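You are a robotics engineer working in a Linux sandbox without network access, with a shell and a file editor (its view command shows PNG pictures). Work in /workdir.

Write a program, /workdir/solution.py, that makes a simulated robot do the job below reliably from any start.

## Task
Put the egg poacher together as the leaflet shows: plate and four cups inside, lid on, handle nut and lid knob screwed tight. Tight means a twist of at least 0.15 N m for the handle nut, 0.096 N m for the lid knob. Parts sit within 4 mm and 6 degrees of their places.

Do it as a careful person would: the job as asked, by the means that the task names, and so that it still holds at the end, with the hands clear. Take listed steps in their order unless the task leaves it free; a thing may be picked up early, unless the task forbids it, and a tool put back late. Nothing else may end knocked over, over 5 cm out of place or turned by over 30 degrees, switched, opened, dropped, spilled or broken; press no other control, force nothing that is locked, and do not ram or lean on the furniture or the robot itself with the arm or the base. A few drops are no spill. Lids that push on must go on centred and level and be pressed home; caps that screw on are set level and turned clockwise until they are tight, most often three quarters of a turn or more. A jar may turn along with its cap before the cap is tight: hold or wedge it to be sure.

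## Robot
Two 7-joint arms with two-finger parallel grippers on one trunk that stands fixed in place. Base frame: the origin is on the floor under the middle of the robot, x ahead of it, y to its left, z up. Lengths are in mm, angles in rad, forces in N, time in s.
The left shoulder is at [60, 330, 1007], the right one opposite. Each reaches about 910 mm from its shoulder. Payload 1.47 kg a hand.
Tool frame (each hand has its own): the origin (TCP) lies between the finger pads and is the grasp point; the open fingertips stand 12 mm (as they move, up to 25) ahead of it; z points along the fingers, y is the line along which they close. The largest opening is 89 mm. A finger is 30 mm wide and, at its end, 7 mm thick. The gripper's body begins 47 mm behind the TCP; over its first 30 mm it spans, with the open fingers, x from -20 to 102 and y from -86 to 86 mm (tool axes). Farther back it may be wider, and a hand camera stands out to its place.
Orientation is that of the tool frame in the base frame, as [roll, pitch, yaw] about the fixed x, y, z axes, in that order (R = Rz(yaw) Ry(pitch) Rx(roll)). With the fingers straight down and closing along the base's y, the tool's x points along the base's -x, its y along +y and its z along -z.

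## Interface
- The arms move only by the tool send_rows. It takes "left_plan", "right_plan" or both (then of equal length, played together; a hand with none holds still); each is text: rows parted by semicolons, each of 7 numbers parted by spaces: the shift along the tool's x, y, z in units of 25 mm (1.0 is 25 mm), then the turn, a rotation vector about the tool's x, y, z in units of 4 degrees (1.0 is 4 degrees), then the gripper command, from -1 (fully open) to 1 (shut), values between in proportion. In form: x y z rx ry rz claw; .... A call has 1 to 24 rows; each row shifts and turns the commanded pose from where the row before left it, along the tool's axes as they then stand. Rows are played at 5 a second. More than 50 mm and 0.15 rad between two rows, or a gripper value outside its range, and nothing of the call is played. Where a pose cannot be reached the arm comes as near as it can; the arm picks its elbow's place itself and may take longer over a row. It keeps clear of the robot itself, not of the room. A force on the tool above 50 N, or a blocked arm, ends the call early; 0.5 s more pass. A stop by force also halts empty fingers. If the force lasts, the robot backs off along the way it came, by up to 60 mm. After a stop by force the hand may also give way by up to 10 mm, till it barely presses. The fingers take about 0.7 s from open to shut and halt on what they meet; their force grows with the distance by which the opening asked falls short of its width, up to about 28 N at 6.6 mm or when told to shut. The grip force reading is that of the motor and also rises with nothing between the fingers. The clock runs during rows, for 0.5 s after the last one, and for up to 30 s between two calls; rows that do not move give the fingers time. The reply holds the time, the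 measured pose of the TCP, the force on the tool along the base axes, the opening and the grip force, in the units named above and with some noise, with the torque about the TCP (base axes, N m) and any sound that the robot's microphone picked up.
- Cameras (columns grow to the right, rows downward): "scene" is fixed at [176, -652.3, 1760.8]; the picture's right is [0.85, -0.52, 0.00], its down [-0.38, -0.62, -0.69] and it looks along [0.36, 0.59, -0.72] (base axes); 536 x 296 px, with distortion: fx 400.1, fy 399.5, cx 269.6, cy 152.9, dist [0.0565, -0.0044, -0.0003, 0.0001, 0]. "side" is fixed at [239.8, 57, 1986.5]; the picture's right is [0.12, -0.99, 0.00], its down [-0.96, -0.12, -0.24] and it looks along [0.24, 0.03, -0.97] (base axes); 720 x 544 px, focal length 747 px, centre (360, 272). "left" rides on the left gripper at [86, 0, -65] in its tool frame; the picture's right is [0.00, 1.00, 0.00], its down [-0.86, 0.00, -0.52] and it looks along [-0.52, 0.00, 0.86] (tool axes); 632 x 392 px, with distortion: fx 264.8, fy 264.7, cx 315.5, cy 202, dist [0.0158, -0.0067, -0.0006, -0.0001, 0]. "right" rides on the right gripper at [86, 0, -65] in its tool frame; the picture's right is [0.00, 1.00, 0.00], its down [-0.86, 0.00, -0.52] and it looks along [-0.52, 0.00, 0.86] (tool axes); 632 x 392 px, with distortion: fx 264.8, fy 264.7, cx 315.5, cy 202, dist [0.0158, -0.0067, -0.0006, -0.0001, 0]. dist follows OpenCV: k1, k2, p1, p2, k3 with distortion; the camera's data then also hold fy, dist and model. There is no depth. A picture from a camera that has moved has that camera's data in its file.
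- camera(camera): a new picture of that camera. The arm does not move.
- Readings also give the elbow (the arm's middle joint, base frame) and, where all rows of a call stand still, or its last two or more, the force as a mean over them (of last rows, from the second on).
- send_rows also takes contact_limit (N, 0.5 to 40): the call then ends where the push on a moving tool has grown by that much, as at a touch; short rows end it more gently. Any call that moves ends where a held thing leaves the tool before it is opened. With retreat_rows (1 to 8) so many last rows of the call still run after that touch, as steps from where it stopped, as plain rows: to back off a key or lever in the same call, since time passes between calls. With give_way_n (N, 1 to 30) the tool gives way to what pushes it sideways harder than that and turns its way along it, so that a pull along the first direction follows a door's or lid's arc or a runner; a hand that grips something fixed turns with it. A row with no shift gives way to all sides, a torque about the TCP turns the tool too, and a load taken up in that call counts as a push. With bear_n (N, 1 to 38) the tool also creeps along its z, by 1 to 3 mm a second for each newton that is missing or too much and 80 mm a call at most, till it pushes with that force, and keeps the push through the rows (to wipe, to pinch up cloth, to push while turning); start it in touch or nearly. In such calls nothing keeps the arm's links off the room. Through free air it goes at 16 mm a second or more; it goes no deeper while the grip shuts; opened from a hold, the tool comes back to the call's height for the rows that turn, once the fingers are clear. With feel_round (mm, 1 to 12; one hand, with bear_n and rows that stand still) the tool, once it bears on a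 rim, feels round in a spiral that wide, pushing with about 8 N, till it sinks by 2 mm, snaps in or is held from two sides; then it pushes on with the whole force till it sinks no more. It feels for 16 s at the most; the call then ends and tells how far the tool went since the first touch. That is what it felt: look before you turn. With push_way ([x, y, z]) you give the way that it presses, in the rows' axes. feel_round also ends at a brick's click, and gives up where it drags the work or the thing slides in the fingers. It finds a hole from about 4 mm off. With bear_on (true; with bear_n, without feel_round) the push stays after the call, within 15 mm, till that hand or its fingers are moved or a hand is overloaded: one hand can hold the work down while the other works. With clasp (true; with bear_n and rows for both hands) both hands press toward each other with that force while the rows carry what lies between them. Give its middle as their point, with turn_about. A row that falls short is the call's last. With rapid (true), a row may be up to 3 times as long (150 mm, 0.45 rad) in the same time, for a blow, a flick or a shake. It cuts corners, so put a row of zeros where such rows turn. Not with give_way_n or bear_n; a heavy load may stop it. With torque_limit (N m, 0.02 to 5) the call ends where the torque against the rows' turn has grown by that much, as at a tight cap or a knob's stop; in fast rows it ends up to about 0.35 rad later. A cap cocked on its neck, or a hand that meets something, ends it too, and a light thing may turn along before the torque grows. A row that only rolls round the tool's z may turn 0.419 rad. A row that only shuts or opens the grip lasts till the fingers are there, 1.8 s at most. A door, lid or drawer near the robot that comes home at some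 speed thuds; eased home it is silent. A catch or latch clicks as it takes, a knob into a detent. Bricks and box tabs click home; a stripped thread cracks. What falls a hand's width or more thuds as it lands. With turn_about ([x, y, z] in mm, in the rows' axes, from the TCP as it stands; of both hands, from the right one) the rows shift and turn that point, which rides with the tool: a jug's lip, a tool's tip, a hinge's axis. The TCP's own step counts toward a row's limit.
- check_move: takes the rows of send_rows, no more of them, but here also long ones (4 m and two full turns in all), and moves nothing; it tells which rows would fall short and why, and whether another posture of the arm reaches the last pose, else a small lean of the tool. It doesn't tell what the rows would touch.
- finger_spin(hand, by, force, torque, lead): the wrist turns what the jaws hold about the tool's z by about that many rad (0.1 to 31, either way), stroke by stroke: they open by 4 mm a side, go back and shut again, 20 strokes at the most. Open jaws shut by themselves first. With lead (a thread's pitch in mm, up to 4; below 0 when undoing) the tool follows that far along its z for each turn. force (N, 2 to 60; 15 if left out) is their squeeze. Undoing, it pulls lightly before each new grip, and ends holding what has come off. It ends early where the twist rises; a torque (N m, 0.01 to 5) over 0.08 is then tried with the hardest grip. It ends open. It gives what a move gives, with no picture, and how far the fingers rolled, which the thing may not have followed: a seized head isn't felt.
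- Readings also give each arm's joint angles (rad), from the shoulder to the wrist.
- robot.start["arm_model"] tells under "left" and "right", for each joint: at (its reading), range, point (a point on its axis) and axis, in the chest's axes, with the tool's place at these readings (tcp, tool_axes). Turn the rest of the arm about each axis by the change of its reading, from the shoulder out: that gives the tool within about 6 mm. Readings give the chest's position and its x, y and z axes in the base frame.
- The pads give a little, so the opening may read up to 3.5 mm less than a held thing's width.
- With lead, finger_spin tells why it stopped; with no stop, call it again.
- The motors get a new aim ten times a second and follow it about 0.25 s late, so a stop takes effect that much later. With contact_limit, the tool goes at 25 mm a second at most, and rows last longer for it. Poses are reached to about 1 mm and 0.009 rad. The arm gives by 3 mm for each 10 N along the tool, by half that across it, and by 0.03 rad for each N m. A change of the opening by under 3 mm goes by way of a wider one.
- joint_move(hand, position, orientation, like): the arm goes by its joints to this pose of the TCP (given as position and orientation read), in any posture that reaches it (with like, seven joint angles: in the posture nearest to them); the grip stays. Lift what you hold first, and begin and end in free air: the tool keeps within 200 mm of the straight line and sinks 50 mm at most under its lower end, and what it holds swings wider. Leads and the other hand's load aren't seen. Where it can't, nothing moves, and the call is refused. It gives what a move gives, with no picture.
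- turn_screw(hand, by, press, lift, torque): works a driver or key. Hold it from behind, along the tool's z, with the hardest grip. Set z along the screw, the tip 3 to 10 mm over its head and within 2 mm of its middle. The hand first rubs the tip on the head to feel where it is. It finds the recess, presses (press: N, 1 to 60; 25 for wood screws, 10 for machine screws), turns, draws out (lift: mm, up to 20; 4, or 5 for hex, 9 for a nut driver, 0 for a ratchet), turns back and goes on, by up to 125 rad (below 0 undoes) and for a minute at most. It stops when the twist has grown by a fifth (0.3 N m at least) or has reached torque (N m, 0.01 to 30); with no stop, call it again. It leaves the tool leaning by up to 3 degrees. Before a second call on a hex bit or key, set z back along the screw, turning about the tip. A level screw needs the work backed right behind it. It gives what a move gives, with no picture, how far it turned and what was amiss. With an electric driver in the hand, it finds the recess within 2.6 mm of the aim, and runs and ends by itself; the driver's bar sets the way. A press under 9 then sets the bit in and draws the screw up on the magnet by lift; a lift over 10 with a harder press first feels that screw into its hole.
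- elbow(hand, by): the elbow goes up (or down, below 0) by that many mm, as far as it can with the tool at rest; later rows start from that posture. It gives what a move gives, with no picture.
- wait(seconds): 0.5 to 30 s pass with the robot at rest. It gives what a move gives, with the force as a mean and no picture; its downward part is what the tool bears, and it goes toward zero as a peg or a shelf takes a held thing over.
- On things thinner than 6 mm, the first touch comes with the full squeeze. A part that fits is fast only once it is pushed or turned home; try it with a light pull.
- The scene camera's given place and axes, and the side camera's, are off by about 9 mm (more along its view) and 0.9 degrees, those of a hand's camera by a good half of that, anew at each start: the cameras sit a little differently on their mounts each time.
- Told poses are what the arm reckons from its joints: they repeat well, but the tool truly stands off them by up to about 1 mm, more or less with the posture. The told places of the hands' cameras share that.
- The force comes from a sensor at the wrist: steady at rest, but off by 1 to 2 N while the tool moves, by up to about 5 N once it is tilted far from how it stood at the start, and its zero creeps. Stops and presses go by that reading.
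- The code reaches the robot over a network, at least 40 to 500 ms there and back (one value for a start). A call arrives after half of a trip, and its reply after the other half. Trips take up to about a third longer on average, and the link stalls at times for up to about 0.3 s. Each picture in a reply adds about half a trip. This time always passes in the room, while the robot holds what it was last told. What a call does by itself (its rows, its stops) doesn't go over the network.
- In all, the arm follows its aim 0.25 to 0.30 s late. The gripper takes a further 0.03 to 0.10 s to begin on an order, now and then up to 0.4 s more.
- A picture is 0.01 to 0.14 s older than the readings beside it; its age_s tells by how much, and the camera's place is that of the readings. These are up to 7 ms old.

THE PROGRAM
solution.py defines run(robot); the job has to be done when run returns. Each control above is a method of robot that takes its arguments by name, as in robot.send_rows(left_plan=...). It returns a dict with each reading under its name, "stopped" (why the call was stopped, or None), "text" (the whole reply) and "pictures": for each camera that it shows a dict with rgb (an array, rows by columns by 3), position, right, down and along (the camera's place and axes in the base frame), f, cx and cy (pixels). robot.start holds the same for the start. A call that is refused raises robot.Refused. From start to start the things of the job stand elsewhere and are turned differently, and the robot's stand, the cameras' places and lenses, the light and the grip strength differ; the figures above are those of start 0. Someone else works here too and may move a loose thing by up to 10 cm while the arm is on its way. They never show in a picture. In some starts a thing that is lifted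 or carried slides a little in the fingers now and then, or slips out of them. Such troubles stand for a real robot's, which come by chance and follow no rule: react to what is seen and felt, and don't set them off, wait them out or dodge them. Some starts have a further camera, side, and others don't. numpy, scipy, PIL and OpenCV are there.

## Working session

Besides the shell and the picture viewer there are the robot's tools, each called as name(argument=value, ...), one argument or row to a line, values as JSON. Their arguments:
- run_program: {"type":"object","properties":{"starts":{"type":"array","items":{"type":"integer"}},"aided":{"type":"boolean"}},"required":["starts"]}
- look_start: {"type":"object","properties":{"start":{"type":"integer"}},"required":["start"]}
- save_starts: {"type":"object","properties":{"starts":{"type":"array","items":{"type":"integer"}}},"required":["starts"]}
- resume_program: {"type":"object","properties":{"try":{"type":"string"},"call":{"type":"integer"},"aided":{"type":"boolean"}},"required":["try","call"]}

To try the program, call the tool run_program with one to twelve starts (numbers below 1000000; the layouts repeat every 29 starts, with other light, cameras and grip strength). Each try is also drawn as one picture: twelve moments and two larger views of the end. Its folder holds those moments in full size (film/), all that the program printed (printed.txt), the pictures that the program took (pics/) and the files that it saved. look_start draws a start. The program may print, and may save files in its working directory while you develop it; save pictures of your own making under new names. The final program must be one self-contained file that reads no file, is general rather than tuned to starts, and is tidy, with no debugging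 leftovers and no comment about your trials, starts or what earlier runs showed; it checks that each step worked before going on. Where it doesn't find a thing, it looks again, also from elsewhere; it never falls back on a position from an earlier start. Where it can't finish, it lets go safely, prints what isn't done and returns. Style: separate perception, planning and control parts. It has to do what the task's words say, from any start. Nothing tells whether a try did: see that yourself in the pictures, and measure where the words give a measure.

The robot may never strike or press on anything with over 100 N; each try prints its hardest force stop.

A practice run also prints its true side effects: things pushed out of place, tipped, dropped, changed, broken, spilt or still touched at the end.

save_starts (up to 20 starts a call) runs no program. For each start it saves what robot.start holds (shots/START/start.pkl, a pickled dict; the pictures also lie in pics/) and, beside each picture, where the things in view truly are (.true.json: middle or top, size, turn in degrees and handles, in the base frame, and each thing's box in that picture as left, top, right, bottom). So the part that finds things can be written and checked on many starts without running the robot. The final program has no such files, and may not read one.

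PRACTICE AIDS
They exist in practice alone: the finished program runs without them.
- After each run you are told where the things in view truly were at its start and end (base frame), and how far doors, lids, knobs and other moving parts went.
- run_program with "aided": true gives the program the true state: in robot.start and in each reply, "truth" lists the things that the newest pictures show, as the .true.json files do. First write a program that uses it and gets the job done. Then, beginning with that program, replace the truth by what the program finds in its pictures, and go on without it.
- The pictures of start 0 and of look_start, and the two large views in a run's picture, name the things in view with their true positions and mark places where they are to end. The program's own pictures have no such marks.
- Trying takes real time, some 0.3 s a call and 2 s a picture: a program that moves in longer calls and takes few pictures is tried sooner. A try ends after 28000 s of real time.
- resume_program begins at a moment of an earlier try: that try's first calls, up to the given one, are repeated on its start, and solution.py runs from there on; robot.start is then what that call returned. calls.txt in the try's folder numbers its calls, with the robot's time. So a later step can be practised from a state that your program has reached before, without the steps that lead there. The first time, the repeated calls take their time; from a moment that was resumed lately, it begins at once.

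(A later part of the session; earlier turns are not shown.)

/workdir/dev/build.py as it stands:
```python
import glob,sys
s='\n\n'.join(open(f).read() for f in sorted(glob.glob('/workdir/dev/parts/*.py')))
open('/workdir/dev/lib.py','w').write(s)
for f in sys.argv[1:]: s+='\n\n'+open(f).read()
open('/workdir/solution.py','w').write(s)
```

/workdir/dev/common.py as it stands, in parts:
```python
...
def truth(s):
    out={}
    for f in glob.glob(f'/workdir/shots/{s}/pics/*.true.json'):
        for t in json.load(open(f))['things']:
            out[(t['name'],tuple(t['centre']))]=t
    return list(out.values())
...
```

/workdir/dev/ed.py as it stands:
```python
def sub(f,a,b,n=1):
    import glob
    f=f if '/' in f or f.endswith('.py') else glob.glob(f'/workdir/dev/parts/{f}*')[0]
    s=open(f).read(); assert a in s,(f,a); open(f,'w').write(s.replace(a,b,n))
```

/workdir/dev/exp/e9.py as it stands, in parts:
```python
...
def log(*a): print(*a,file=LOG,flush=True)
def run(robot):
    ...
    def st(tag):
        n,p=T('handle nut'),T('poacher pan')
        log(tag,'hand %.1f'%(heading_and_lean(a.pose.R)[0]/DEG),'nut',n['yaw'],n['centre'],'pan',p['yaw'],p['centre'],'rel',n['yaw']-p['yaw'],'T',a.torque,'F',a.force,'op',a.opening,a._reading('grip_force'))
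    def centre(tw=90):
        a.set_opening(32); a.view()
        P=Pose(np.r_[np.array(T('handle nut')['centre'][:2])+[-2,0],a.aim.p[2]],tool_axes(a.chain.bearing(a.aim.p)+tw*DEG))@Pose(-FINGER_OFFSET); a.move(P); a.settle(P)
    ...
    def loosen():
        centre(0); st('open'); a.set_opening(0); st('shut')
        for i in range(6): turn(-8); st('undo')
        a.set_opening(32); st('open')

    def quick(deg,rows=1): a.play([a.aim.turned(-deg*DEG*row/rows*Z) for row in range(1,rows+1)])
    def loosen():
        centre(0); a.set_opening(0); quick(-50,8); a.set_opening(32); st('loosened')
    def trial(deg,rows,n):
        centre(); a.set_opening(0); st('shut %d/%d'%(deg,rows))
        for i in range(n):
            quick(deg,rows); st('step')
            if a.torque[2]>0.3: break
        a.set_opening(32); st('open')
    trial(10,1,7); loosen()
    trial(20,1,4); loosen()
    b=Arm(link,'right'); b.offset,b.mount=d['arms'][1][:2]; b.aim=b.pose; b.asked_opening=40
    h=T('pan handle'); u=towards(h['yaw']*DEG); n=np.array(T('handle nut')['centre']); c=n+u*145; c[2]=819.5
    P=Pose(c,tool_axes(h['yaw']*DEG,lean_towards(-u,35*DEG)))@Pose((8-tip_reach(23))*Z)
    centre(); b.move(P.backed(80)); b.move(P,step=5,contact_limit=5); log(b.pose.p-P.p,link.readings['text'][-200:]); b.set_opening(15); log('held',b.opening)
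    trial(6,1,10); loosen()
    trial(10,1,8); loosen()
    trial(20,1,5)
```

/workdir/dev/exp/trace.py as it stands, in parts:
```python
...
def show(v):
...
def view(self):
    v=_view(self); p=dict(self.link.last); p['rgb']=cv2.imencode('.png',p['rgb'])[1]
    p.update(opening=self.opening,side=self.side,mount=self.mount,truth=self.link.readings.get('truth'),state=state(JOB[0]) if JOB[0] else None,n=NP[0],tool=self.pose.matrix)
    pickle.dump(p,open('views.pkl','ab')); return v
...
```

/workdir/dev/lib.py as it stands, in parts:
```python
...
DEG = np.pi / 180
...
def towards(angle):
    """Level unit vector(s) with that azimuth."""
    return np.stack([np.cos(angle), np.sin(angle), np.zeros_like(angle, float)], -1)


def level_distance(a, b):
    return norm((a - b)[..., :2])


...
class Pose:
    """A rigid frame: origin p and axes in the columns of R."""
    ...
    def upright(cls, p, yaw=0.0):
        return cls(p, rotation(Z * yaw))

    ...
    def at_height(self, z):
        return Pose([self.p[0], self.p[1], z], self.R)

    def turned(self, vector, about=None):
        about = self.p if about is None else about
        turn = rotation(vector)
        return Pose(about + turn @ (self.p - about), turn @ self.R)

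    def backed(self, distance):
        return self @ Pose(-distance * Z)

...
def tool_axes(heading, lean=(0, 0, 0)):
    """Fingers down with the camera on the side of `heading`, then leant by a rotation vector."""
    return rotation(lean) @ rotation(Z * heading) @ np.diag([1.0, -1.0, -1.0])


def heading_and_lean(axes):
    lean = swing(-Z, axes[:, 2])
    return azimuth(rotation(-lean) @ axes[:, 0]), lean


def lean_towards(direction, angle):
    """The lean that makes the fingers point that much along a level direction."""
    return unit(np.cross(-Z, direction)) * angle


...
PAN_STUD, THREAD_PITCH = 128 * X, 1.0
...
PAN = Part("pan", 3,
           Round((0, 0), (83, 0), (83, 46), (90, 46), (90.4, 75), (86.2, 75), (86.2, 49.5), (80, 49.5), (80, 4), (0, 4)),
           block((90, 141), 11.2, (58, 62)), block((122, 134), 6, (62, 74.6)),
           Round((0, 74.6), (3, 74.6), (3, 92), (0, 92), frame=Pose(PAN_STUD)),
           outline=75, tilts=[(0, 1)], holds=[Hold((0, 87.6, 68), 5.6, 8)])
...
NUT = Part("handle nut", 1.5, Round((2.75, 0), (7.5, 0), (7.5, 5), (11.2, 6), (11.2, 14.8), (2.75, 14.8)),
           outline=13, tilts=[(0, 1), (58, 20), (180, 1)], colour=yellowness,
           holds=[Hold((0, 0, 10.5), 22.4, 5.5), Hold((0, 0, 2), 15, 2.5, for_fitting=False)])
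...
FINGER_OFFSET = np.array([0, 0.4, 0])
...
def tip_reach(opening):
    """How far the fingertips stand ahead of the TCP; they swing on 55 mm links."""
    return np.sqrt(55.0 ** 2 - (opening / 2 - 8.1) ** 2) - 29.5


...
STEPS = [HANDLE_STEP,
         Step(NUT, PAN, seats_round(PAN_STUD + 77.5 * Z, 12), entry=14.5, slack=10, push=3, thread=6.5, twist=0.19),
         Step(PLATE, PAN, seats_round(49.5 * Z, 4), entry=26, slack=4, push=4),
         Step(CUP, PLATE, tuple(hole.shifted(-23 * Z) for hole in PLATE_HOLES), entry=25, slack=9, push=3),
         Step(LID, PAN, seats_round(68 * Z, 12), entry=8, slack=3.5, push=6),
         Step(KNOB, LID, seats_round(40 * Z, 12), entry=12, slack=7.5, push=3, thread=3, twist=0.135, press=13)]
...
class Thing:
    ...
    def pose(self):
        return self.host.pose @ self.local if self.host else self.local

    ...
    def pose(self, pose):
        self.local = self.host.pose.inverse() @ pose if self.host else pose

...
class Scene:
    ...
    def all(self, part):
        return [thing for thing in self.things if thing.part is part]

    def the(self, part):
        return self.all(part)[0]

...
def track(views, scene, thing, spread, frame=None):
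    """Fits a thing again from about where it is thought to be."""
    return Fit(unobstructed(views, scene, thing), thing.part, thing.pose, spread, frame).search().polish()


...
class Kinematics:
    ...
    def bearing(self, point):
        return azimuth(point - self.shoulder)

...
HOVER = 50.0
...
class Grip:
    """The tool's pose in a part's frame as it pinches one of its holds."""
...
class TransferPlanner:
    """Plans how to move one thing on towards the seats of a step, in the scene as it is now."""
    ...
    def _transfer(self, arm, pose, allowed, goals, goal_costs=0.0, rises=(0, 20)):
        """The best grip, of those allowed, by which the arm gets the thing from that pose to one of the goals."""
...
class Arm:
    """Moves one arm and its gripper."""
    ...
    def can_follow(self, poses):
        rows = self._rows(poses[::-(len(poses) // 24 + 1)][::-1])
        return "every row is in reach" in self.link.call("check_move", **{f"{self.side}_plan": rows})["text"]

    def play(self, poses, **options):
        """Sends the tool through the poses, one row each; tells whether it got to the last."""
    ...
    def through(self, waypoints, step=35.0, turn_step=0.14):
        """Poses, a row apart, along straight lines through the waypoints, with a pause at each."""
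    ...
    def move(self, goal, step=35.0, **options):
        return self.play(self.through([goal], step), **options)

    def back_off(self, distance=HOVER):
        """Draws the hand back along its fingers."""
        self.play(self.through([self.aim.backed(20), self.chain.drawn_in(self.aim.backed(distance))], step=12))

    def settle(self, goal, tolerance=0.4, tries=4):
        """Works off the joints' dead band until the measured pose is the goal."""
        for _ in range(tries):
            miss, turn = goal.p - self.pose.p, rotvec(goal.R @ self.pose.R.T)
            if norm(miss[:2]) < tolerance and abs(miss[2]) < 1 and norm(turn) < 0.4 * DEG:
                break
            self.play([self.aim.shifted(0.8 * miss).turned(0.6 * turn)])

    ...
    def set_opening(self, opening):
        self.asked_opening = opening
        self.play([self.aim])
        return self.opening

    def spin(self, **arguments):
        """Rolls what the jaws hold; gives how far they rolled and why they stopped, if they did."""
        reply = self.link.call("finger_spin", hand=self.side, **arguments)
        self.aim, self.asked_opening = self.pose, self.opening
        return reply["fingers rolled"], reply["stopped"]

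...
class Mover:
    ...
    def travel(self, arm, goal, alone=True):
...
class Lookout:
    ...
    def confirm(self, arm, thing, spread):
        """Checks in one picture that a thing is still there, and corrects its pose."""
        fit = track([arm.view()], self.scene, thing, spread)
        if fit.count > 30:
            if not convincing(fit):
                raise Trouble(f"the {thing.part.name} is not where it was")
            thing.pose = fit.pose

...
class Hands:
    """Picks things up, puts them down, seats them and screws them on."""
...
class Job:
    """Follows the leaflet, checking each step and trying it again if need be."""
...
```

```bash
cd /workdir/dev; tail -2 ../runs/019_start2/calls.txt; python3 - <<'E'
s=open('exp/e9.py').read()
s=s[:s.index("    trial(10,1,7); loosen()")]+'''
    _c=link.call
    def c(*a_,**k):
        r=_c(*a_,**k)
        for l in r['text'].split('\\n'):
            if 'sound' in l or 'heard' in l or 'crack' in l or 'click' in l: log('SOUND',l[:100])
        return r
    link.call=c
    def aligned(tw=90):
        centre(tw); h=heading_and_lean(a.aim.R)[0]/DEG; quick((h-T('handle nut')['yaw'])%45,3)
    def ratchet(n,deg=16):
        for i in range(n):
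            aligned(); a.set_opening(0); quick(deg); st('ratchet'); a.set_opening(32)
    b=Arm(link,'right'); b.offset,b.mount=d['arms'][1][:2]; b.aim=b.pose; b.asked_opening=30
    n=np.array(T('handle nut')['centre']); pc=n-128*towards(T('poacher pan')['yaw']*DEG); u=towards(170*DEG); cc=pc+87.6*u; cc[2]=818
    P=Pose(cc,tool_axes(-100*DEG))@Pose((8-tip_reach(6))*Z-FINGER_OFFSET)
    centre(); log(b.can_follow(b.through([P.backed(80),P])),link.readings['text'][:200])
    ratchet(5); loosen(); trial(6,1,9); loosen()
    h=T('pan handle'); n=np.array(T('handle nut')['centre']); u=towards(h['yaw']*DEG); cc=n+u*145; cc[2]=819.5; b.asked_opening=40
    P=Pose(cc,tool_axes(h['yaw']*DEG,lean_towards(-u,35*DEG)))@Pose((8-tip_reach(23))*Z)
    centre(); b.move(P.backed(80)); b.move(P,step=5,contact_limit=5); b.set_opening(28); log('caged',b.opening)
    trial(10,1,5); ratchet(6); loosen(); trial(6,1,10)
'''
open('exp/e10.py','w').write(s)
E
python3 build.py exp/e10.py
```

```text
263 521.8 s send_rows
264 522.7 s send_rows
```

resume_program(
  try="017_start2",
  call=160,
  aided=true,
)

```text
start 2: the program ran to its end; ended at 596 s after 172 calls; force stops 0; side effects: ep handle is still touched; picture: runs/020_start2/film.png
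truly, at the start (base frame, mm): pan handle middle [500.0, -207.0, 770.0], turned -90.0 degrees; cup plate middle [540.0, 248.0, 761.0], turned -90.0 degrees; egg cup middle [613.0, -302.0, 773.0], turned -21.0 degrees; egg cup middle [734.0, -215.0, 773.0], turned 62.0 degrees; egg cup middle [422.0, -203.0, 763.0], turned -81.0 degrees; egg cup middle [410.0, -50.0, 765.0], turned 120.0 degrees; poacher lid middle [646.0, 467.0, 776.0], turned 8.0 degrees; handle nut middle [425.0, -122.0, 750.0], turned 66.0 degrees; lid knob middle [418.0, 480.0, 755.0], turned -53.0 degrees; poacher pan middle [595.0, 29.0, 796.0], turned -90.0 degrees; blue prep board middle [595.0, 80.0, 751.0], turned -90.0 degrees
truly, at the end (base frame, mm): pan handle middle [573.0, -145.0, 820.0], turned -102.0 degrees; cup plate middle [540.0, 248.0, 761.0], turned -90.0 degrees; egg cup middle [613.0, -302.0, 773.0], turned -21.0 degrees; egg cup middle [734.0, -215.0, 773.0], turned 62.0 degrees; egg cup middle [422.0, -203.0, 763.0], turned -81.0 degrees; egg cup middle [410.0, -50.0, 765.0], turned 120.0 degrees; poacher lid middle [646.0, 467.0, 776.0], turned 8.0 degrees; handle nut middle [588.0, -69.0, 835.0], turned -175.0 degrees; lid knob middle [418.0, 480.0, 755.0], turned -53.0 degrees; poacher pan middle [609.0, 30.0, 796.0], turned -102.0 degrees; blue prep board middle [595.0, 80.0, 751.0], turned -90.0 degrees; poacher leaflet middle [861.0, 88.0, 873.0], turned -91.0 degrees
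```

```bash
cd /workdir; cut -c1-200 runs/020_start2/log.txt | sed 's/\.0,/,/g; s/, 835.0//; s/, 796.0//; s/\.0 / /g; s/F \[.*\] op/op/; s/T \[ *[^ ]* *[^ ]* /Tz/; s/\[[0-9]*, 2[0-9]\]//'
```

```text
False right hand would fall short: row 13, 14, 15, 16, 17, 18, 20, 21, 22 (row 13: the arm would meet the other arm; short by 21 mm and 0.052 rad; no clear posture reaches the last pose from here; i
ratchet hand 21.5 nut -67 [591, -73] pan -93  rel 26 Tz 0.25] op 22.4 23.5
ratchet hand 7.5 nut -78 [589, -73] pan -99  rel 21 Tz0.19] op 22.8 23.8
ratchet hand -3.4 nut -83 [586, -72] pan -103  rel 20 Tz0.23] op 23.5 24.2
ratchet hand 36.5 nut -86 [585, -72] pan -106  rel 20 Tz0.19] op 23.5 24.0
ratchet hand 33.6 nut -88 [584, -71] pan -108  rel 20 Tz 0.22] op 23.5 23.6
loosened hand 12.4 nut -80 [587, -70] pan -103  rel 23 Tz 0.02] op 32.3 0.1
shut 6/1 hand 52.7 nut -80 [587, -70] pan -103  rel 23 Tz 0.09] op 22.4 23.9
step hand 46.8 nut -84 [586, -69] pan -105  rel 21 Tz 0.25] op 22.8 23.8
step hand 40.8 nut -84 [587, -69] pan -105  rel 21 Tz 0.24] op 23.1 23.8
step hand 34.7 nut -84 [587, -70] pan -105  rel 21 Tz0.2 ] op 23.5 24.0
step hand 28.7 nut -84 [587, -70] pan -105  rel 21 Tz 0.18] op 24.1 24.0
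step hand 22.5 nut -85 [587, -70] pan -105  rel 20 Tz-0.01] op 23.5 23.7
step hand 16.6 nut -85 [587, -70, 836.0] pan -105  rel 20 Tz 0.01] op 23.5 23.3
step hand 10.3 nut -84 [588, -70, 836.0] pan -105  rel 21 Tz-0.04] op 22.8 23.0
step hand 4.8 nut -85 [587, -70] pan -105  rel 20 Tz 0.19] op 22.1 23.3
step hand -1 nut -86 [586, -70, 836.0] pan -107  rel 21 Tz 0.22] op 22.8 23.8
open hand -1.5 nut -86 [586, -70] pan -107  rel 21 Tz 0.02] op 31.6 0.0
loosened hand 12.8 nut -79 [590, -69] pan -101 [609, 31] rel 22 Tz  0.01] op 32.3 0.0
caged 27.9
shut 10/1 hand 53.3 nut -79 [590, -69] pan -101 [609, 31] rel 22 Tz0.08] op 22.4 24.0
step hand 43.5 nut -85 [589, -69] pan -102 [610, 31] rel 17 Tz0.26] op 22.8 24.4
step hand 33.6 nut -85 [589, -69] pan -102 [610, 31] rel 17 Tz0.18] op 23.5 23.4
step hand 23.2 nut -85 [590, -69] pan -102 [610, 31] rel 17 Tz-0.03] op 24.1 24.1
step hand 13.3 nut -85 [590, -69, 836.0] pan -101 [610, 31] rel 16 Tz-0.02] op 23.1 23.7
step hand 3.7 nut -85 [590, -69, 836.0] pan -102 [610, 31] rel 17 Tz 0.22] op 22.4 23.7
open hand 3.2 nut -85 [590, -69] pan -101 [610, 31] rel 16 Tz  0.01] op 32.3 0.2
ratchet hand 34.3 nut -99 [590, -69] pan -102 [611, 31] rel 3 Tz 0.11] op 22.4 23.6
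ratchet hand 20.5 nut -113 [590, -69] pan -102 [611, 30] rel -11 Tz  0.12] op 22.4 23.5
ratchet hand 6.5 nut -128 [590, -69] pan -102 [611, 30] rel -26 Tz0.19] op 22.4 23.7
ratchet hand 36.6 nut -142 [589, -69] pan -102 [611, 30] rel -40 Tz 0.21] op 22.4 23.6
ratchet hand 22.5 nut -155 [589, -69] pan -102 [611, 30] rel -53 Tz0.24] op 22.4 23.6
ratchet hand 9.4 nut -169 [589, -69] pan -102 [611, 30] rel -67 Tz 0.1 ] op 22.4 24.0
loosened hand 12.9 nut -164 [589, -69] pan -101 [609, 31] rel -63 Tz 0.02] op 32 0.0
shut 6/1 hand 53 nut -164 [589, -69] pan -101 [609, 31] rel -63 Tz0.05] op 23.1 24.3
step hand 46.9 nut -164 [588, -69] pan -102 [609, 31] rel -62 Tz 0.15] op 23.5 23.3
step hand 41.3 nut -165 [588, -69] pan -102 [609, 30] rel -63 Tz 0.19] op 24.1 23.8
step hand 35.1 nut -166 [588, -69] pan -102 [609, 30] rel -64 Tz 0.06] op 24.1 24.0
step hand 28.7 nut -166 [588, -69] pan -102 [609, 30] rel -64 Tz0.07] op 23.5 24.0
step hand 22.9 nut -166 [588, -69] pan -102 [609, 30] rel -64 Tz 0.02] op 23.1 23.6
step hand 16.8 nut -166 [588, -69] pan -102 [609, 30] rel -64 Tz-0.04] op 22.4 23.7
step hand 11.3 nut -168 [588, -69] pan -102 [609, 30] rel -66 Tz 0.26] op 22.4 23.8
step hand 5.1 nut -173 [588, -69] pan -102 [609, 30] rel -71 Tz 0.17] op 22.4 24.3
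step hand -0.8 nut -174 [588, -69] pan -102 [609, 30] rel -72 Tz 0.21] op 23.1 24.2
step hand -6.6 nut -175 [588, -69] pan -102 [609, 30] rel -73 Tz0.19] op 23.5 23.5
open hand -7.1 nut -175 [588, -69] pan -102 [609, 30] rel -73 Tz  0.02] op 31.6 0.2
```

```bash
cd /workdir; ls runs | tail -4
cd dev; python3 - <<'E'
from common import *
for t in truth(9): print(t)
E
sed -n 95,144p parts/04_solids.py
```

```text
017_start2
018_start2
019_start2
020_start2
{'name': 'pan handle', 'centre': [647.0, -262.0, 762.0], 'size': [181.0, 26.0, 24.0], 'yaw': -4.0, 'tilt': 0, 'foot_top_z': [750.0, 774.0], 'box': [16, 204, 76, 282]}
{'name': 'cup plate', 'centre': [540.0, 248.0, 761.0], 'size': [170.0, 170.0, 23.0], 'yaw': -90.0, 'tilt': 0, 'foot_top_z': [750.0, 773.0], 'box': [268, 149, 364, 233]}
{'name': 'egg cup', 'centre': [724.0, -149.0, 773.0], 'size': [56.0, 59.0, 46.0], 'yaw': -45.0, 'tilt': 0, 'foot_top_z': [750.0, 796.0], 'box': [105, 264, 137, 296]}
{'name': 'egg cup', 'centre': [423.0, -85.0, 763.0], 'size': [56.0, 59.0, 46.0], 'yaw': -107.0, 'tilt': 0, 'foot_top_z': [740.0, 786.0], 'box': [68, 111, 116, 155]}
{'name': 'egg cup', 'centre': [531.0, -189.0, 773.0], 'size': [56.0, 59.0, 46.0], 'yaw': 126.0, 'tilt': 0, 'foot_top_z': [750.0, 796.0], 'box': [21, 182, 75, 214]}
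{'name': 'egg cup', 'centre': [650.0, -364.0, 763.0], 'size': [56.0, 59.0, 46.0], 'yaw': 43.0, 'tilt': 0, 'foot_top_z': [740.0, 786.0], 'box': [-13, 233, 19, 262]}
{'name': 'poacher lid', 'centre': [649.0, 402.0, 776.0], 'size': [178.0, 178.0, 52.0], 'yaw': -90.0, 'tilt': 0, 'foot_top_z': [750.0, 802.0], 'box': [348, 204, 441, 277]}
{'name': 'handle nut', 'centre': [463.0, -248.0, 757.0], 'size': [22.0, 22.0, 15.0], 'yaw': -140.0, 'tilt': 0, 'foot_top_z': [750.0, 765.0], 'box': [-12, 148, 12, 164]}
{'name': 'lid knob', 'centre': [463.0, 445.0, 765.0], 'size': [38.0, 38.0, 30.0], 'yaw': -13.0, 'tilt': 0, 'foot_top_z': [750.0, 780.0], 'box': [428, 145, 456, 171]}
{'name': 'poacher pan', 'centre': [595.0, 29.0, 796.0], 'size': [231.0, 179.0, 92.0], 'yaw': -90.0, 'tilt': 0, 'foot_top_z': [750.0, 842.0], 'box': [111, 183, 257, 284]}
{'name': 'blue prep board', 'centre': [595.0, 80.0, 751.0], 'size': [840.0, 300.0, 22.0], 'yaw': -90.0, 'tilt': 0, 'foot_top_z': [740.0, 762.0], 'box': [-13, 140, 471, 277]}
    return Round((radius, -0.01), (radius + 0.01, 0), (radius, 0.01), frame=Pose(centre))


class Shape:
    """A union of solids; its edges are sampled every `spacing` mm."""

    def __init__(self, spacing, *solids):
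        self.spacing, self.solids = spacing, solids
        self.surface = np.vstack([solid.surface(1.7 * spacing) for solid in solids])
        self.box = np.array([self.surface.min(0), self.surface.max(0)])
        self.middle, self.span = self.box.mean(0), norm(self.box[1] - self.box[0])

    def contains(self, points):
        return np.any([solid.contains(points) for solid in self.solids], 0)

    def edges(self, eye):
        """Points and tangents of the edges that are in plain sight of the eye (own frame)."""
        points, tangents = (np.vstack(v) for v in zip(*(s.edges(eye, self.spacing) for s in self.solids)))
        sight = points[:, None] + np.geomspace(1.2, self.span, 32)[:, None] * unit(eye - points)[:, None]
        free = ~self.contains(sight).any(1)
        return points[free], tangents[free]


@dataclass(frozen=True)
class Hold:
    """A place to pinch a part, from so many sides round its axis; the fingertips go `depth` past its centre."""

    centre: tuple
    width: float
    depth: float
    sides: int = 24
    squeeze: float = 90.0
    for_fitting: bool = True


class Part(Shape):
    """A piece of the poacher, in a frame whose z is up once it is fitted.

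    `body` is round about `axis`, and the `features` on it repeat every `period`. Seen from above,
    its plainest outline lies at the height `outline` and it has the `colour` that this measure
    picks out. `tilts` lists how it may lie: (degrees from upright, in how many directions).
    """

    def __init__(self, name, spacing, body, *features, outline, tilts, holds=(), colour=None,
                 axis=Z, period=2 * np.pi):
        super().__init__(spacing, body, *features)
        self.body = Shape(spacing, body)
        self.features = Shape(spacing, *features) if features else None
        self.name, self.outline, self.tilts, self.holds = name, outline, tilts, holds
        self.colour, self.axis, self.period = colour, axis, period
```

```bash
cd /workdir/dev; python3 - <<'E'
from ed import sub
sub('22','''    """The tool's pose in a part's frame as it pinches one of its holds."""

    pose: Pose
    hold: Hold
''','''    """The tool's pose in a part's frame as it pinches one of its holds, and the centre of the pinch."""

    pose: Pose
    hold: Hold
    centre: tuple
''')
sub('22','''                self.all.append(Grip(frame @ Pose(aside * X + (tip - tip_reach(hold.width)) * Z - FINGER_OFFSET), hold))
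''','''                tool = frame @ Pose(aside * X + (tip - tip_reach(hold.width)) * Z - FINGER_OFFSET)
                self.all.append(Grip(tool, hold, tuple(frame.p)))
''')
sub('34','thing.local @ grip.hold.centre','thing.local @ grip.centre')
sub('32','arm.grip.hold.centre','arm.grip.centre')
sub('24','''    def sliding(self):''','''    def holding(self, arm, busy_spot):
        """How the arm can hold the thing still, well away from a spot where the other hand works."""
        far = level_distance((self.pose.matrix @ self.grips.matrices)[:, :3, 3], busy_spot) > 195
        return self._transfer(arm, self.pose, far, [self.pose])

    def sliding(self):''')
E
cat > exp/e11.py <<'E'
VAR=[None]
_run2=run
def run(robot):
    n=[t for t in robot.start['truth'] if t['name']=='poacher pan'][0]['centre']
    VAR[0]={29:'A',-71:'B',-21:'C',-121:'D'}[int(n[1])]
    STEPS[:]=STEPS[1:2] if VAR[0]=='A' else STEPS[:2]
    _run2(robot)
def screw(self,thing,plan,step):
    a=arm=plan.arm; link=a.link; pan=self.scene.the(PAN)
    T=lambda n:[t for t in link.readings['truth'] if t['name']==n][0]
    total=[0,None]
    def st(tag):
        n,p=T('handle nut'),T('poacher pan'); rel=n['yaw']-p['yaw']
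        if total[1] is not None: total[0]-=(rel-total[1]+180)%360-180
        total[1]=rel
        log(tag,'turned %.0f'%total[0],'z',n['centre'][2],n['foot_top_z'],'pan %.0f'%p['yaw'],'Tz %.2f'%a.torque[2],'Fz',a.force[2],'op',a.opening)
    def hold():
        b=[x for x in self.mover.arms if x is not a][0]; pl=TransferPlanner(self.scene,self.mover.arms,pan).holding(b,thing.pose.p); log('hold',show(pl))
        b.asked_opening=26; self.mover.travel(b,(pan.pose@pl.grip.pose).backed(HOVER),alone=False)
        f=track([b.view()],self.scene,pan,(1.5,1.5,.2,.3,.3,.5)); b.move(f.pose@pl.grip.pose,step=5,contact_limit=4); b.settle(f.pose@pl.grip.pose); b.set_opening(0); log('held',b.opening,b.force)
    if VAR[0] in 'BD': hold()
    self.lookout.confirm(arm, thing, (0.7, 0.7, 0.2, 0.3, 0.3, 0)); st('begin')
    tool = Pose.upright(thing.pose.p, thing.pose.yaw) @ plan.grip.pose
    arm.move(tool, step=2); arm.settle(tool)
    thing.pose = thing.pose.at_height((pan.pose @ step.seats[0]).p[2])
    left=2*np.pi*5.75
    while left>0.3:
        rolled, stop = arm.spin(by=min(left, 20.0), lead=THREAD_PITCH, torque=0.08); left = 0 if stop else left - max(rolled, 1.0)
    def quick(deg,rows=1,rest=0): a.play([a.aim.turned(-deg*DEG*min(row/rows,1)*Z) for row in range(1,rows+1+rest)])
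    for k in range(22):
        a.set_opening(32); a.move(Pose(a.aim.p,tool_axes(a.chain.bearing(a.aim.p)+10*DEG)))
        self.lookout.confirm(arm, thing, (1, 1, 0.2, 0.3, 0.3, 0))
        h=heading_and_lean(a.aim.R)[0]/DEG; R=tool_axes((h-(h-T('handle nut')['yaw'])%45)*DEG)
        P=Pose(thing.pose.p+plan.grip.pose.p[2]*Z,R)@Pose(-FINGER_OFFSET); a.move(P); a.settle(P); st('open'); a.set_opening(0); t0=total[0]
        for i in range(5):
            t1=total[0]
            if VAR[0]=='D': quick(20)
            else: quick(10,1,1)
            st('  step')
            if total[0]-t1<5: break
    a.set_opening(32); a.back_off()
Hands.screw=screw
Job._check=lambda *a: None
E
python3 build.py exp/trace.py exp/e11.py
```

```text
(no output)
```

run_program(
  starts=[9,17,7,16],
  aided=true,
)

```text
start 9: the program ran to its end; ended at 504 s after 266 calls; force stops 0; side effects: none; picture: runs/021_start9/film.png
truly, at the start (base frame, mm): pan handle middle [647.0, -262.0, 762.0], turned -4.0 degrees; cup plate middle [540.0, 248.0, 761.0], turned -90.0 degrees; egg cup middle [724.0, -149.0, 773.0], turned -45.0 degrees; egg cup middle [423.0, -85.0, 763.0], turned -107.0 degrees; egg cup middle [531.0, -189.0, 773.0], turned 126.0 degrees; egg cup middle [650.0, -364.0, 763.0], turned 43.0 degrees; poacher lid middle [649.0, 402.0, 776.0], turned -90.0 degrees; handle nut middle [463.0, -248.0, 757.0], turned -140.0 degrees; lid knob middle [463.0, 445.0, 765.0], turned -13.0 degrees; poacher pan middle [595.0, 29.0, 796.0], turned -90.0 degrees; blue prep board middle [595.0, 80.0, 751.0], turned -90.0 degrees
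truly, at the end (base frame, mm): pan handle middle [636.0, -322.0, 761.0], turned 1.0 degrees; cup plate middle [540.0, 248.0, 761.0], turned -90.0 degrees; egg cup middle [614.0, -290.0, 773.0], turned 55.0 degrees; egg cup middle [423.0, -85.0, 763.0], turned -107.0 degrees; egg cup middle [530.0, -189.0, 773.0], turned 126.0 degrees; egg cup middle [650.0, -364.0, 763.0], turned 43.0 degrees; poacher lid middle [649.0, 402.0, 776.0], turned -90.0 degrees; handle nut middle [589.0, -65.0, 835.0], turned 91.0 degrees; lid knob middle [463.0, 445.0, 765.0], turned -13.0 degrees; poacher pan middle [629.0, -158.0, 796.0], turned 113.0 degrees; blue prep board middle [595.0, 80.0, 751.0], turned -90.0 degrees

start 17: the program ran to its end; ended at 570 s after 317 calls; force stops 0; side effects: none; picture: runs/021_start17/film.png
truly, at the start (base frame, mm): pan handle middle [474.0, -395.0, 762.0], turned 16.0 degrees; cup plate middle [540.0, 148.0, 761.0], turned -90.0 degrees; egg cup middle [721.0, -238.0, 773.0], turned 157.0 degrees; egg cup middle [766.0, -321.0, 763.0], turned 1.0 degrees; egg cup middle [458.0, -243.0, 773.0], turned -122.0 degrees; egg cup middle [670.0, -421.0, 773.0], turned 54.0 degrees; poacher lid middle [649.0, 302.0, 776.0], turned -90.0 degrees; handle nut middle [537.0, -314.0, 757.0], turned 62.0 degrees; lid knob middle [399.0, 270.0, 755.0], turned -130.0 degrees; poacher pan middle [595.0, -71.0, 796.0], turned -90.0 degrees; blue prep board middle [595.0, -20.0, 751.0], turned -90.0 degrees
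truly, at the end (base frame, mm): pan handle middle [572.0, -44.0, 785.0], turned -77.0 degrees; cup plate middle [545.0, 165.0, 761.0], turned -91.0 degrees; egg cup middle [721.0, -238.0, 773.0], turned 157.0 degrees; egg cup middle [766.0, -321.0, 763.0], turned 1.0 degrees; egg cup middle [458.0, -243.0, 773.0], turned -122.0 degrees; egg cup middle [670.0, -421.0, 773.0], turned 54.0 degrees; poacher lid middle [649.0, 302.0, 776.0], turned -90.0 degrees; handle nut middle [554.0, 24.0, 821.0], turned 43.0 degrees; lid knob middle [399.0, 270.0, 755.0], turned -130.0 degrees; poacher pan middle [532.0, 130.0, 812.0], turned -77.0 degrees; blue prep board middle [595.0, -20.0, 751.0], turned -90.0 degrees

start 7: the program ran to its end; ended at 735 s after 349 calls; force stops 0; side effects: none; picture: runs/021_start7/film.png
truly, at the start (base frame, mm): pan handle middle [461.0, -269.0, 762.0], turned 59.0 degrees; cup plate middle [540.0, 198.0, 761.0], turned -90.0 degrees; egg cup middle [781.0, -236.0, 763.0], turned 141.0 degrees; egg cup middle [618.0, -199.0, 773.0], turned 177.0 degrees; egg cup middle [449.0, -59.0, 773.0], turned -100.0 degrees; egg cup middle [646.0, -296.0, 773.0], turned -53.0 degrees; poacher lid middle [649.0, 352.0, 776.0], turned -90.0 degrees; handle nut middle [417.0, 81.0, 747.0], turned 134.0 degrees; lid knob middle [429.0, 324.0, 755.0], turned 27.0 degrees; poacher pan middle [595.0, -21.0, 796.0], turned -90.0 degrees; blue prep board middle [595.0, 30.0, 751.0], turned -90.0 degrees
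truly, at the end (base frame, mm): pan handle middle [544.0, -47.0, 820.0], turned 122.0 degrees; cup plate middle [540.0, 198.0, 761.0], turned -90.0 degrees; egg cup middle [783.0, -243.0, 763.0], turned 149.0 degrees; egg cup middle [620.0, -459.0, 763.0], turned -179.0 degrees; egg cup middle [449.0, -59.0, 773.0], turned -100.0 degrees; egg cup middle [620.0, -326.0, 773.0], turned -20.0 degrees; poacher lid middle [649.0, 352.0, 776.0], turned -90.0 degrees; handle nut middle [585.0, -113.0, 835.0], turned -21.0 degrees; lid knob middle [429.0, 324.0, 755.0], turned 27.0 degrees; blue prep board middle [595.0, 30.0, 751.0], turned -90.0 degrees; poacher pan middle [639.0, -199.0, 796.0], turned 122.0 degrees

start 16: the program ran to its end; ended at 675 s after 347 calls; force stops 0; side effects: none; picture: runs/021_start16/film.png
truly, at the start (base frame, mm): pan handle middle [403.0, -315.0, 757.0], turned -24.0 degrees; cup plate middle [402.0, 101.0, 758.0], turned -2.0 degrees; egg cup middle [597.0, -296.0, 773.0], turned -20.0 degrees; egg cup middle [728.0, -410.0, 773.0], turned 99.0 degrees; egg cup middle [403.0, -146.0, 763.0], turned 67.0 degrees; egg cup middle [622.0, -519.0, 763.0], turned -14.0 degrees; poacher lid middle [643.0, 303.0, 776.0], turned 11.0 degrees; handle nut middle [687.0, -340.0, 757.0], turned 159.0 degrees; lid knob middle [628.0, 58.0, 765.0], turned 156.0 degrees; poacher pan middle [595.0, -121.0, 796.0], turned -90.0 degrees; blue prep board middle [595.0, -70.0, 751.0], turned -90.0 degrees
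truly, at the end (base frame, mm): pan handle middle [575.0, 236.0, 830.0], turned -53.0 degrees; cup plate middle [402.0, 101.0, 758.0], turned -2.0 degrees; egg cup middle [480.0, -198.0, 773.0], turned -30.0 degrees; egg cup middle [640.0, -432.0, 773.0], turned 108.0 degrees; egg cup middle [403.0, -146.0, 763.0], turned 67.0 degrees; egg cup middle [622.0, -519.0, 763.0], turned -14.0 degrees; poacher lid middle [643.0, 303.0, 776.0], turned 11.0 degrees; handle nut middle [529.0, 298.0, 840.0], turned 162.0 degrees; lid knob middle [628.0, 58.0, 765.0], turned 156.0 degrees; blue prep board middle [595.0, -70.0, 751.0], turned -90.0 degrees
```

```bash
cd /workdir; for s in 9 17 7 16; do echo "== $s"; grep "hold\|held\|finger_spin" runs/021_start$s/log.txt | cut -c1-150; grep -E "step turned|open turned" runs/021_start$s/log.txt | sed -E 's/.*open turned ([-0-9]+).*pan ([-0-9]+) Tz ([-.0-9]+).*/|p\2/; s/.*step turned ([-0-9]+) z ([0-9]+).*Tz ([-.0-9]+).*/\1:\3/' | awk -F: '{ if (NF==2) printf "%d:%d ", $1-2160, $2*100; else printf "%s ", $0 }'; echo; grep SOUND runs/021_start$s/log.txt; done
```

```text
== 9
  69/ 20   . finger_spin {'by': 20.0} None  18.675 p [593.5 -73.6 861.1] F [-0.1, -0.5, 0.0] Tz -0.01 op 35.5
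  70/ 20   . finger_spin {'by': 17.45331551628262} None  17.453 p [590.9 -73.7 858.6] F [-0.4, -0.4, -0.4] Tz -0.01 op 34.3
|p-91 -2234:-1 -2224:-1 -2214:-2 -2204:0 -2194:-1 |p-91 -2184:3 -2174:13 -2164:22 -2161:35 |p-95 -2160:23 |p-101 -2161:22 |p-109 -2161:15 |p-117 -2161:22 |p-125 -2161:15 |p-133 -2161:17 |p-141 -2161:24 |p-150 -2161:28 |p-157 -2161:33 |p-164 -2160:27 |p-171 -2161:18 |p-179 -2160:27 |p174 -2161:16 |p166 -2161:15 |p159 -2161:15 |p151 -2161:19 |p143 -2161:27 |p135 -2161:32 |p128 -2161:20 |p121 -2161:30 
== 17
  96/ 25 hold <left c0.0 gap20 w5.6 g[-76.2  44.   85.2] lean0 tw-3 -> [594.6 -44.5 749.8] y-90 t0.0>
 105/ 26 held 5.6 [ 1.2  0.1 -0.2]
 112/ 27   . finger_spin {'by': 20.0} None  19.024 p [ 594.1 -173.6  861.4] F [0.2, 0.0, 0.0] Tz -0.02 op 34.4
 113/ 27   . finger_spin {'by': 17.104315516282618} None  15.708 p [ 593.8 -173.5  859.7] F [0.2, -0.1, -0.4] Tz -0.03 op 34.4
 114/ 27   . finger_spin {'by': 1.396315516282618} None  1.396 p [ 594.2 -173.2  859.5] F [0.3, -0.2, -0.1] Tz -0.02 op 33.9
 307/ 49   . send_rows {} row 12 (left hand): the held thing left the tool   p [522.4 265.5 951. ] F [1.2, 1.3, -0.3] Tz 0.0 op 0.0
|p-90 -2240:-4 -2230:-3 -2220:2 -2210:1 -2200:1 |p-90 -2190:-1 -2180:0 -2170:2 -2160:3 -2151:8 |p-90 -2143:16 -2135:24 -2135:14 |p-90 -2135:17 |p-90 -2135:19 |p-90 -2134:20 |p-90 -2134:23 |p-90 -2134:18 |p-90 -2134:22 |p-90 -2133:19 |p-90 -2133:24 |p-90 -2133:25 |p-90 -2133:22 |p-90 -2132:21 |p-90 -2132:16 |p-90 -2132:22 |p-90 -2132:22 |p-90 -2131:19 |p-90 -2131:22 |p-90 -2131:18 |p-90 -2131:15 |p-90 -2131:18 
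== 7
 157/ 36   . finger_spin {'by': 20.0} None  18.85 p [ 592.8 -124.6  862.9] F [0.8, -0.2, 0.0] Tz 0.0 op 35.5
 158/ 36   . finger_spin {'by': 17.278315516282618} None  15.359 p [ 591.5 -124.7  861.6] F [0.4, -0.1, 0.1] Tz 0.0 op 34.5
 159/ 36   . finger_spin {'by': 1.9193155162826177} None  1.92 p [ 590.7 -125.2  861. ] F [0.5, -0.3, -0.2] Tz 0.0 op 33.5
|p-91 -2237:-2 -2227:3 -2217:2 -2207:2 -2197:2 |p-92 -2186:0 -2177:0 -2167:2 -2157:4 -2148:22 |p-92 -2140:26 -2136:13 |p-98 -2136:15 |p-105 -2136:12 |p-112 -2135:16 |p-119 -2135:24 |p-127 -2135:15 |p-135 -2135:7 |p-143 -2135:10 |p-151 -2134:22 |p-158 -2134:17 |p-164 -2134:23 |p-171 -2133:12 |p-178 -2133:18 |p174 -2133:22 |p166 -2133:25 |p158 -2132:25 |p151 -2132:32 |p144 -2132:22 |p136 -2132:17 |p128 -2131:22 
== 16
 127/ 30 hold <left c0.0 gap20 w5.6 g[-76.2  44.   85.2] lean0 tw1 -> [594.7 -95.2 749.8] y-90 t0.0>
 134/ 31 held 5.6 [-0.6 -0.2  0.2]
 141/ 32   . finger_spin {'by': 20.0} None  18.151 p [ 594.6 -223.5  862.9] F [0.1, 0.2, 0.4] Tz -0.01 op 36.0
 142/ 32   . finger_spin {'by': 17.97731551628262} None  15.882 p [ 594.5 -223.   860.9] F [0.4, 0.0, 0.4] Tz -0.01 op 36.4
 143/ 32   . finger_spin {'by': 2.0953155162826196} None  2.094 p [ 595.2 -222.6  860.9] F [0.2, 0.1, 0.0] Tz -0.01 op 35.6
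 337/ 54   . send_rows {} row 18 (left hand): the held thing left the tool   p [ 438.2  412.5 1011.5] F [-0.2, 0.8, 0.7] Tz 0.03 op 0.0
|p-90 -2235:3 -2215:1 -2195:2 -2175:1 -2155:4 |p-90 -2137:31 -2128:30 -2128:2 |p-90 -2128:20 |p-90 -2128:22 |p-90 -2128:21 |p-90 -2127:22 |p-90 -2127:21 |p-90 -2127:17 |p-90 -2127:18 |p-90 -2127:21 |p-90 -2127:24 |p-90 -2127:22 |p-90 -2126:24 |p-90 -2126:20 |p-90 -2126:23 |p-90 -2126:22 |p-90 -2126:20 |p-90 -2126:24 |p-90 -2126:18 |p-90 -2126:22 |p-90 -2126:22 |p-90 -2125:21 
```

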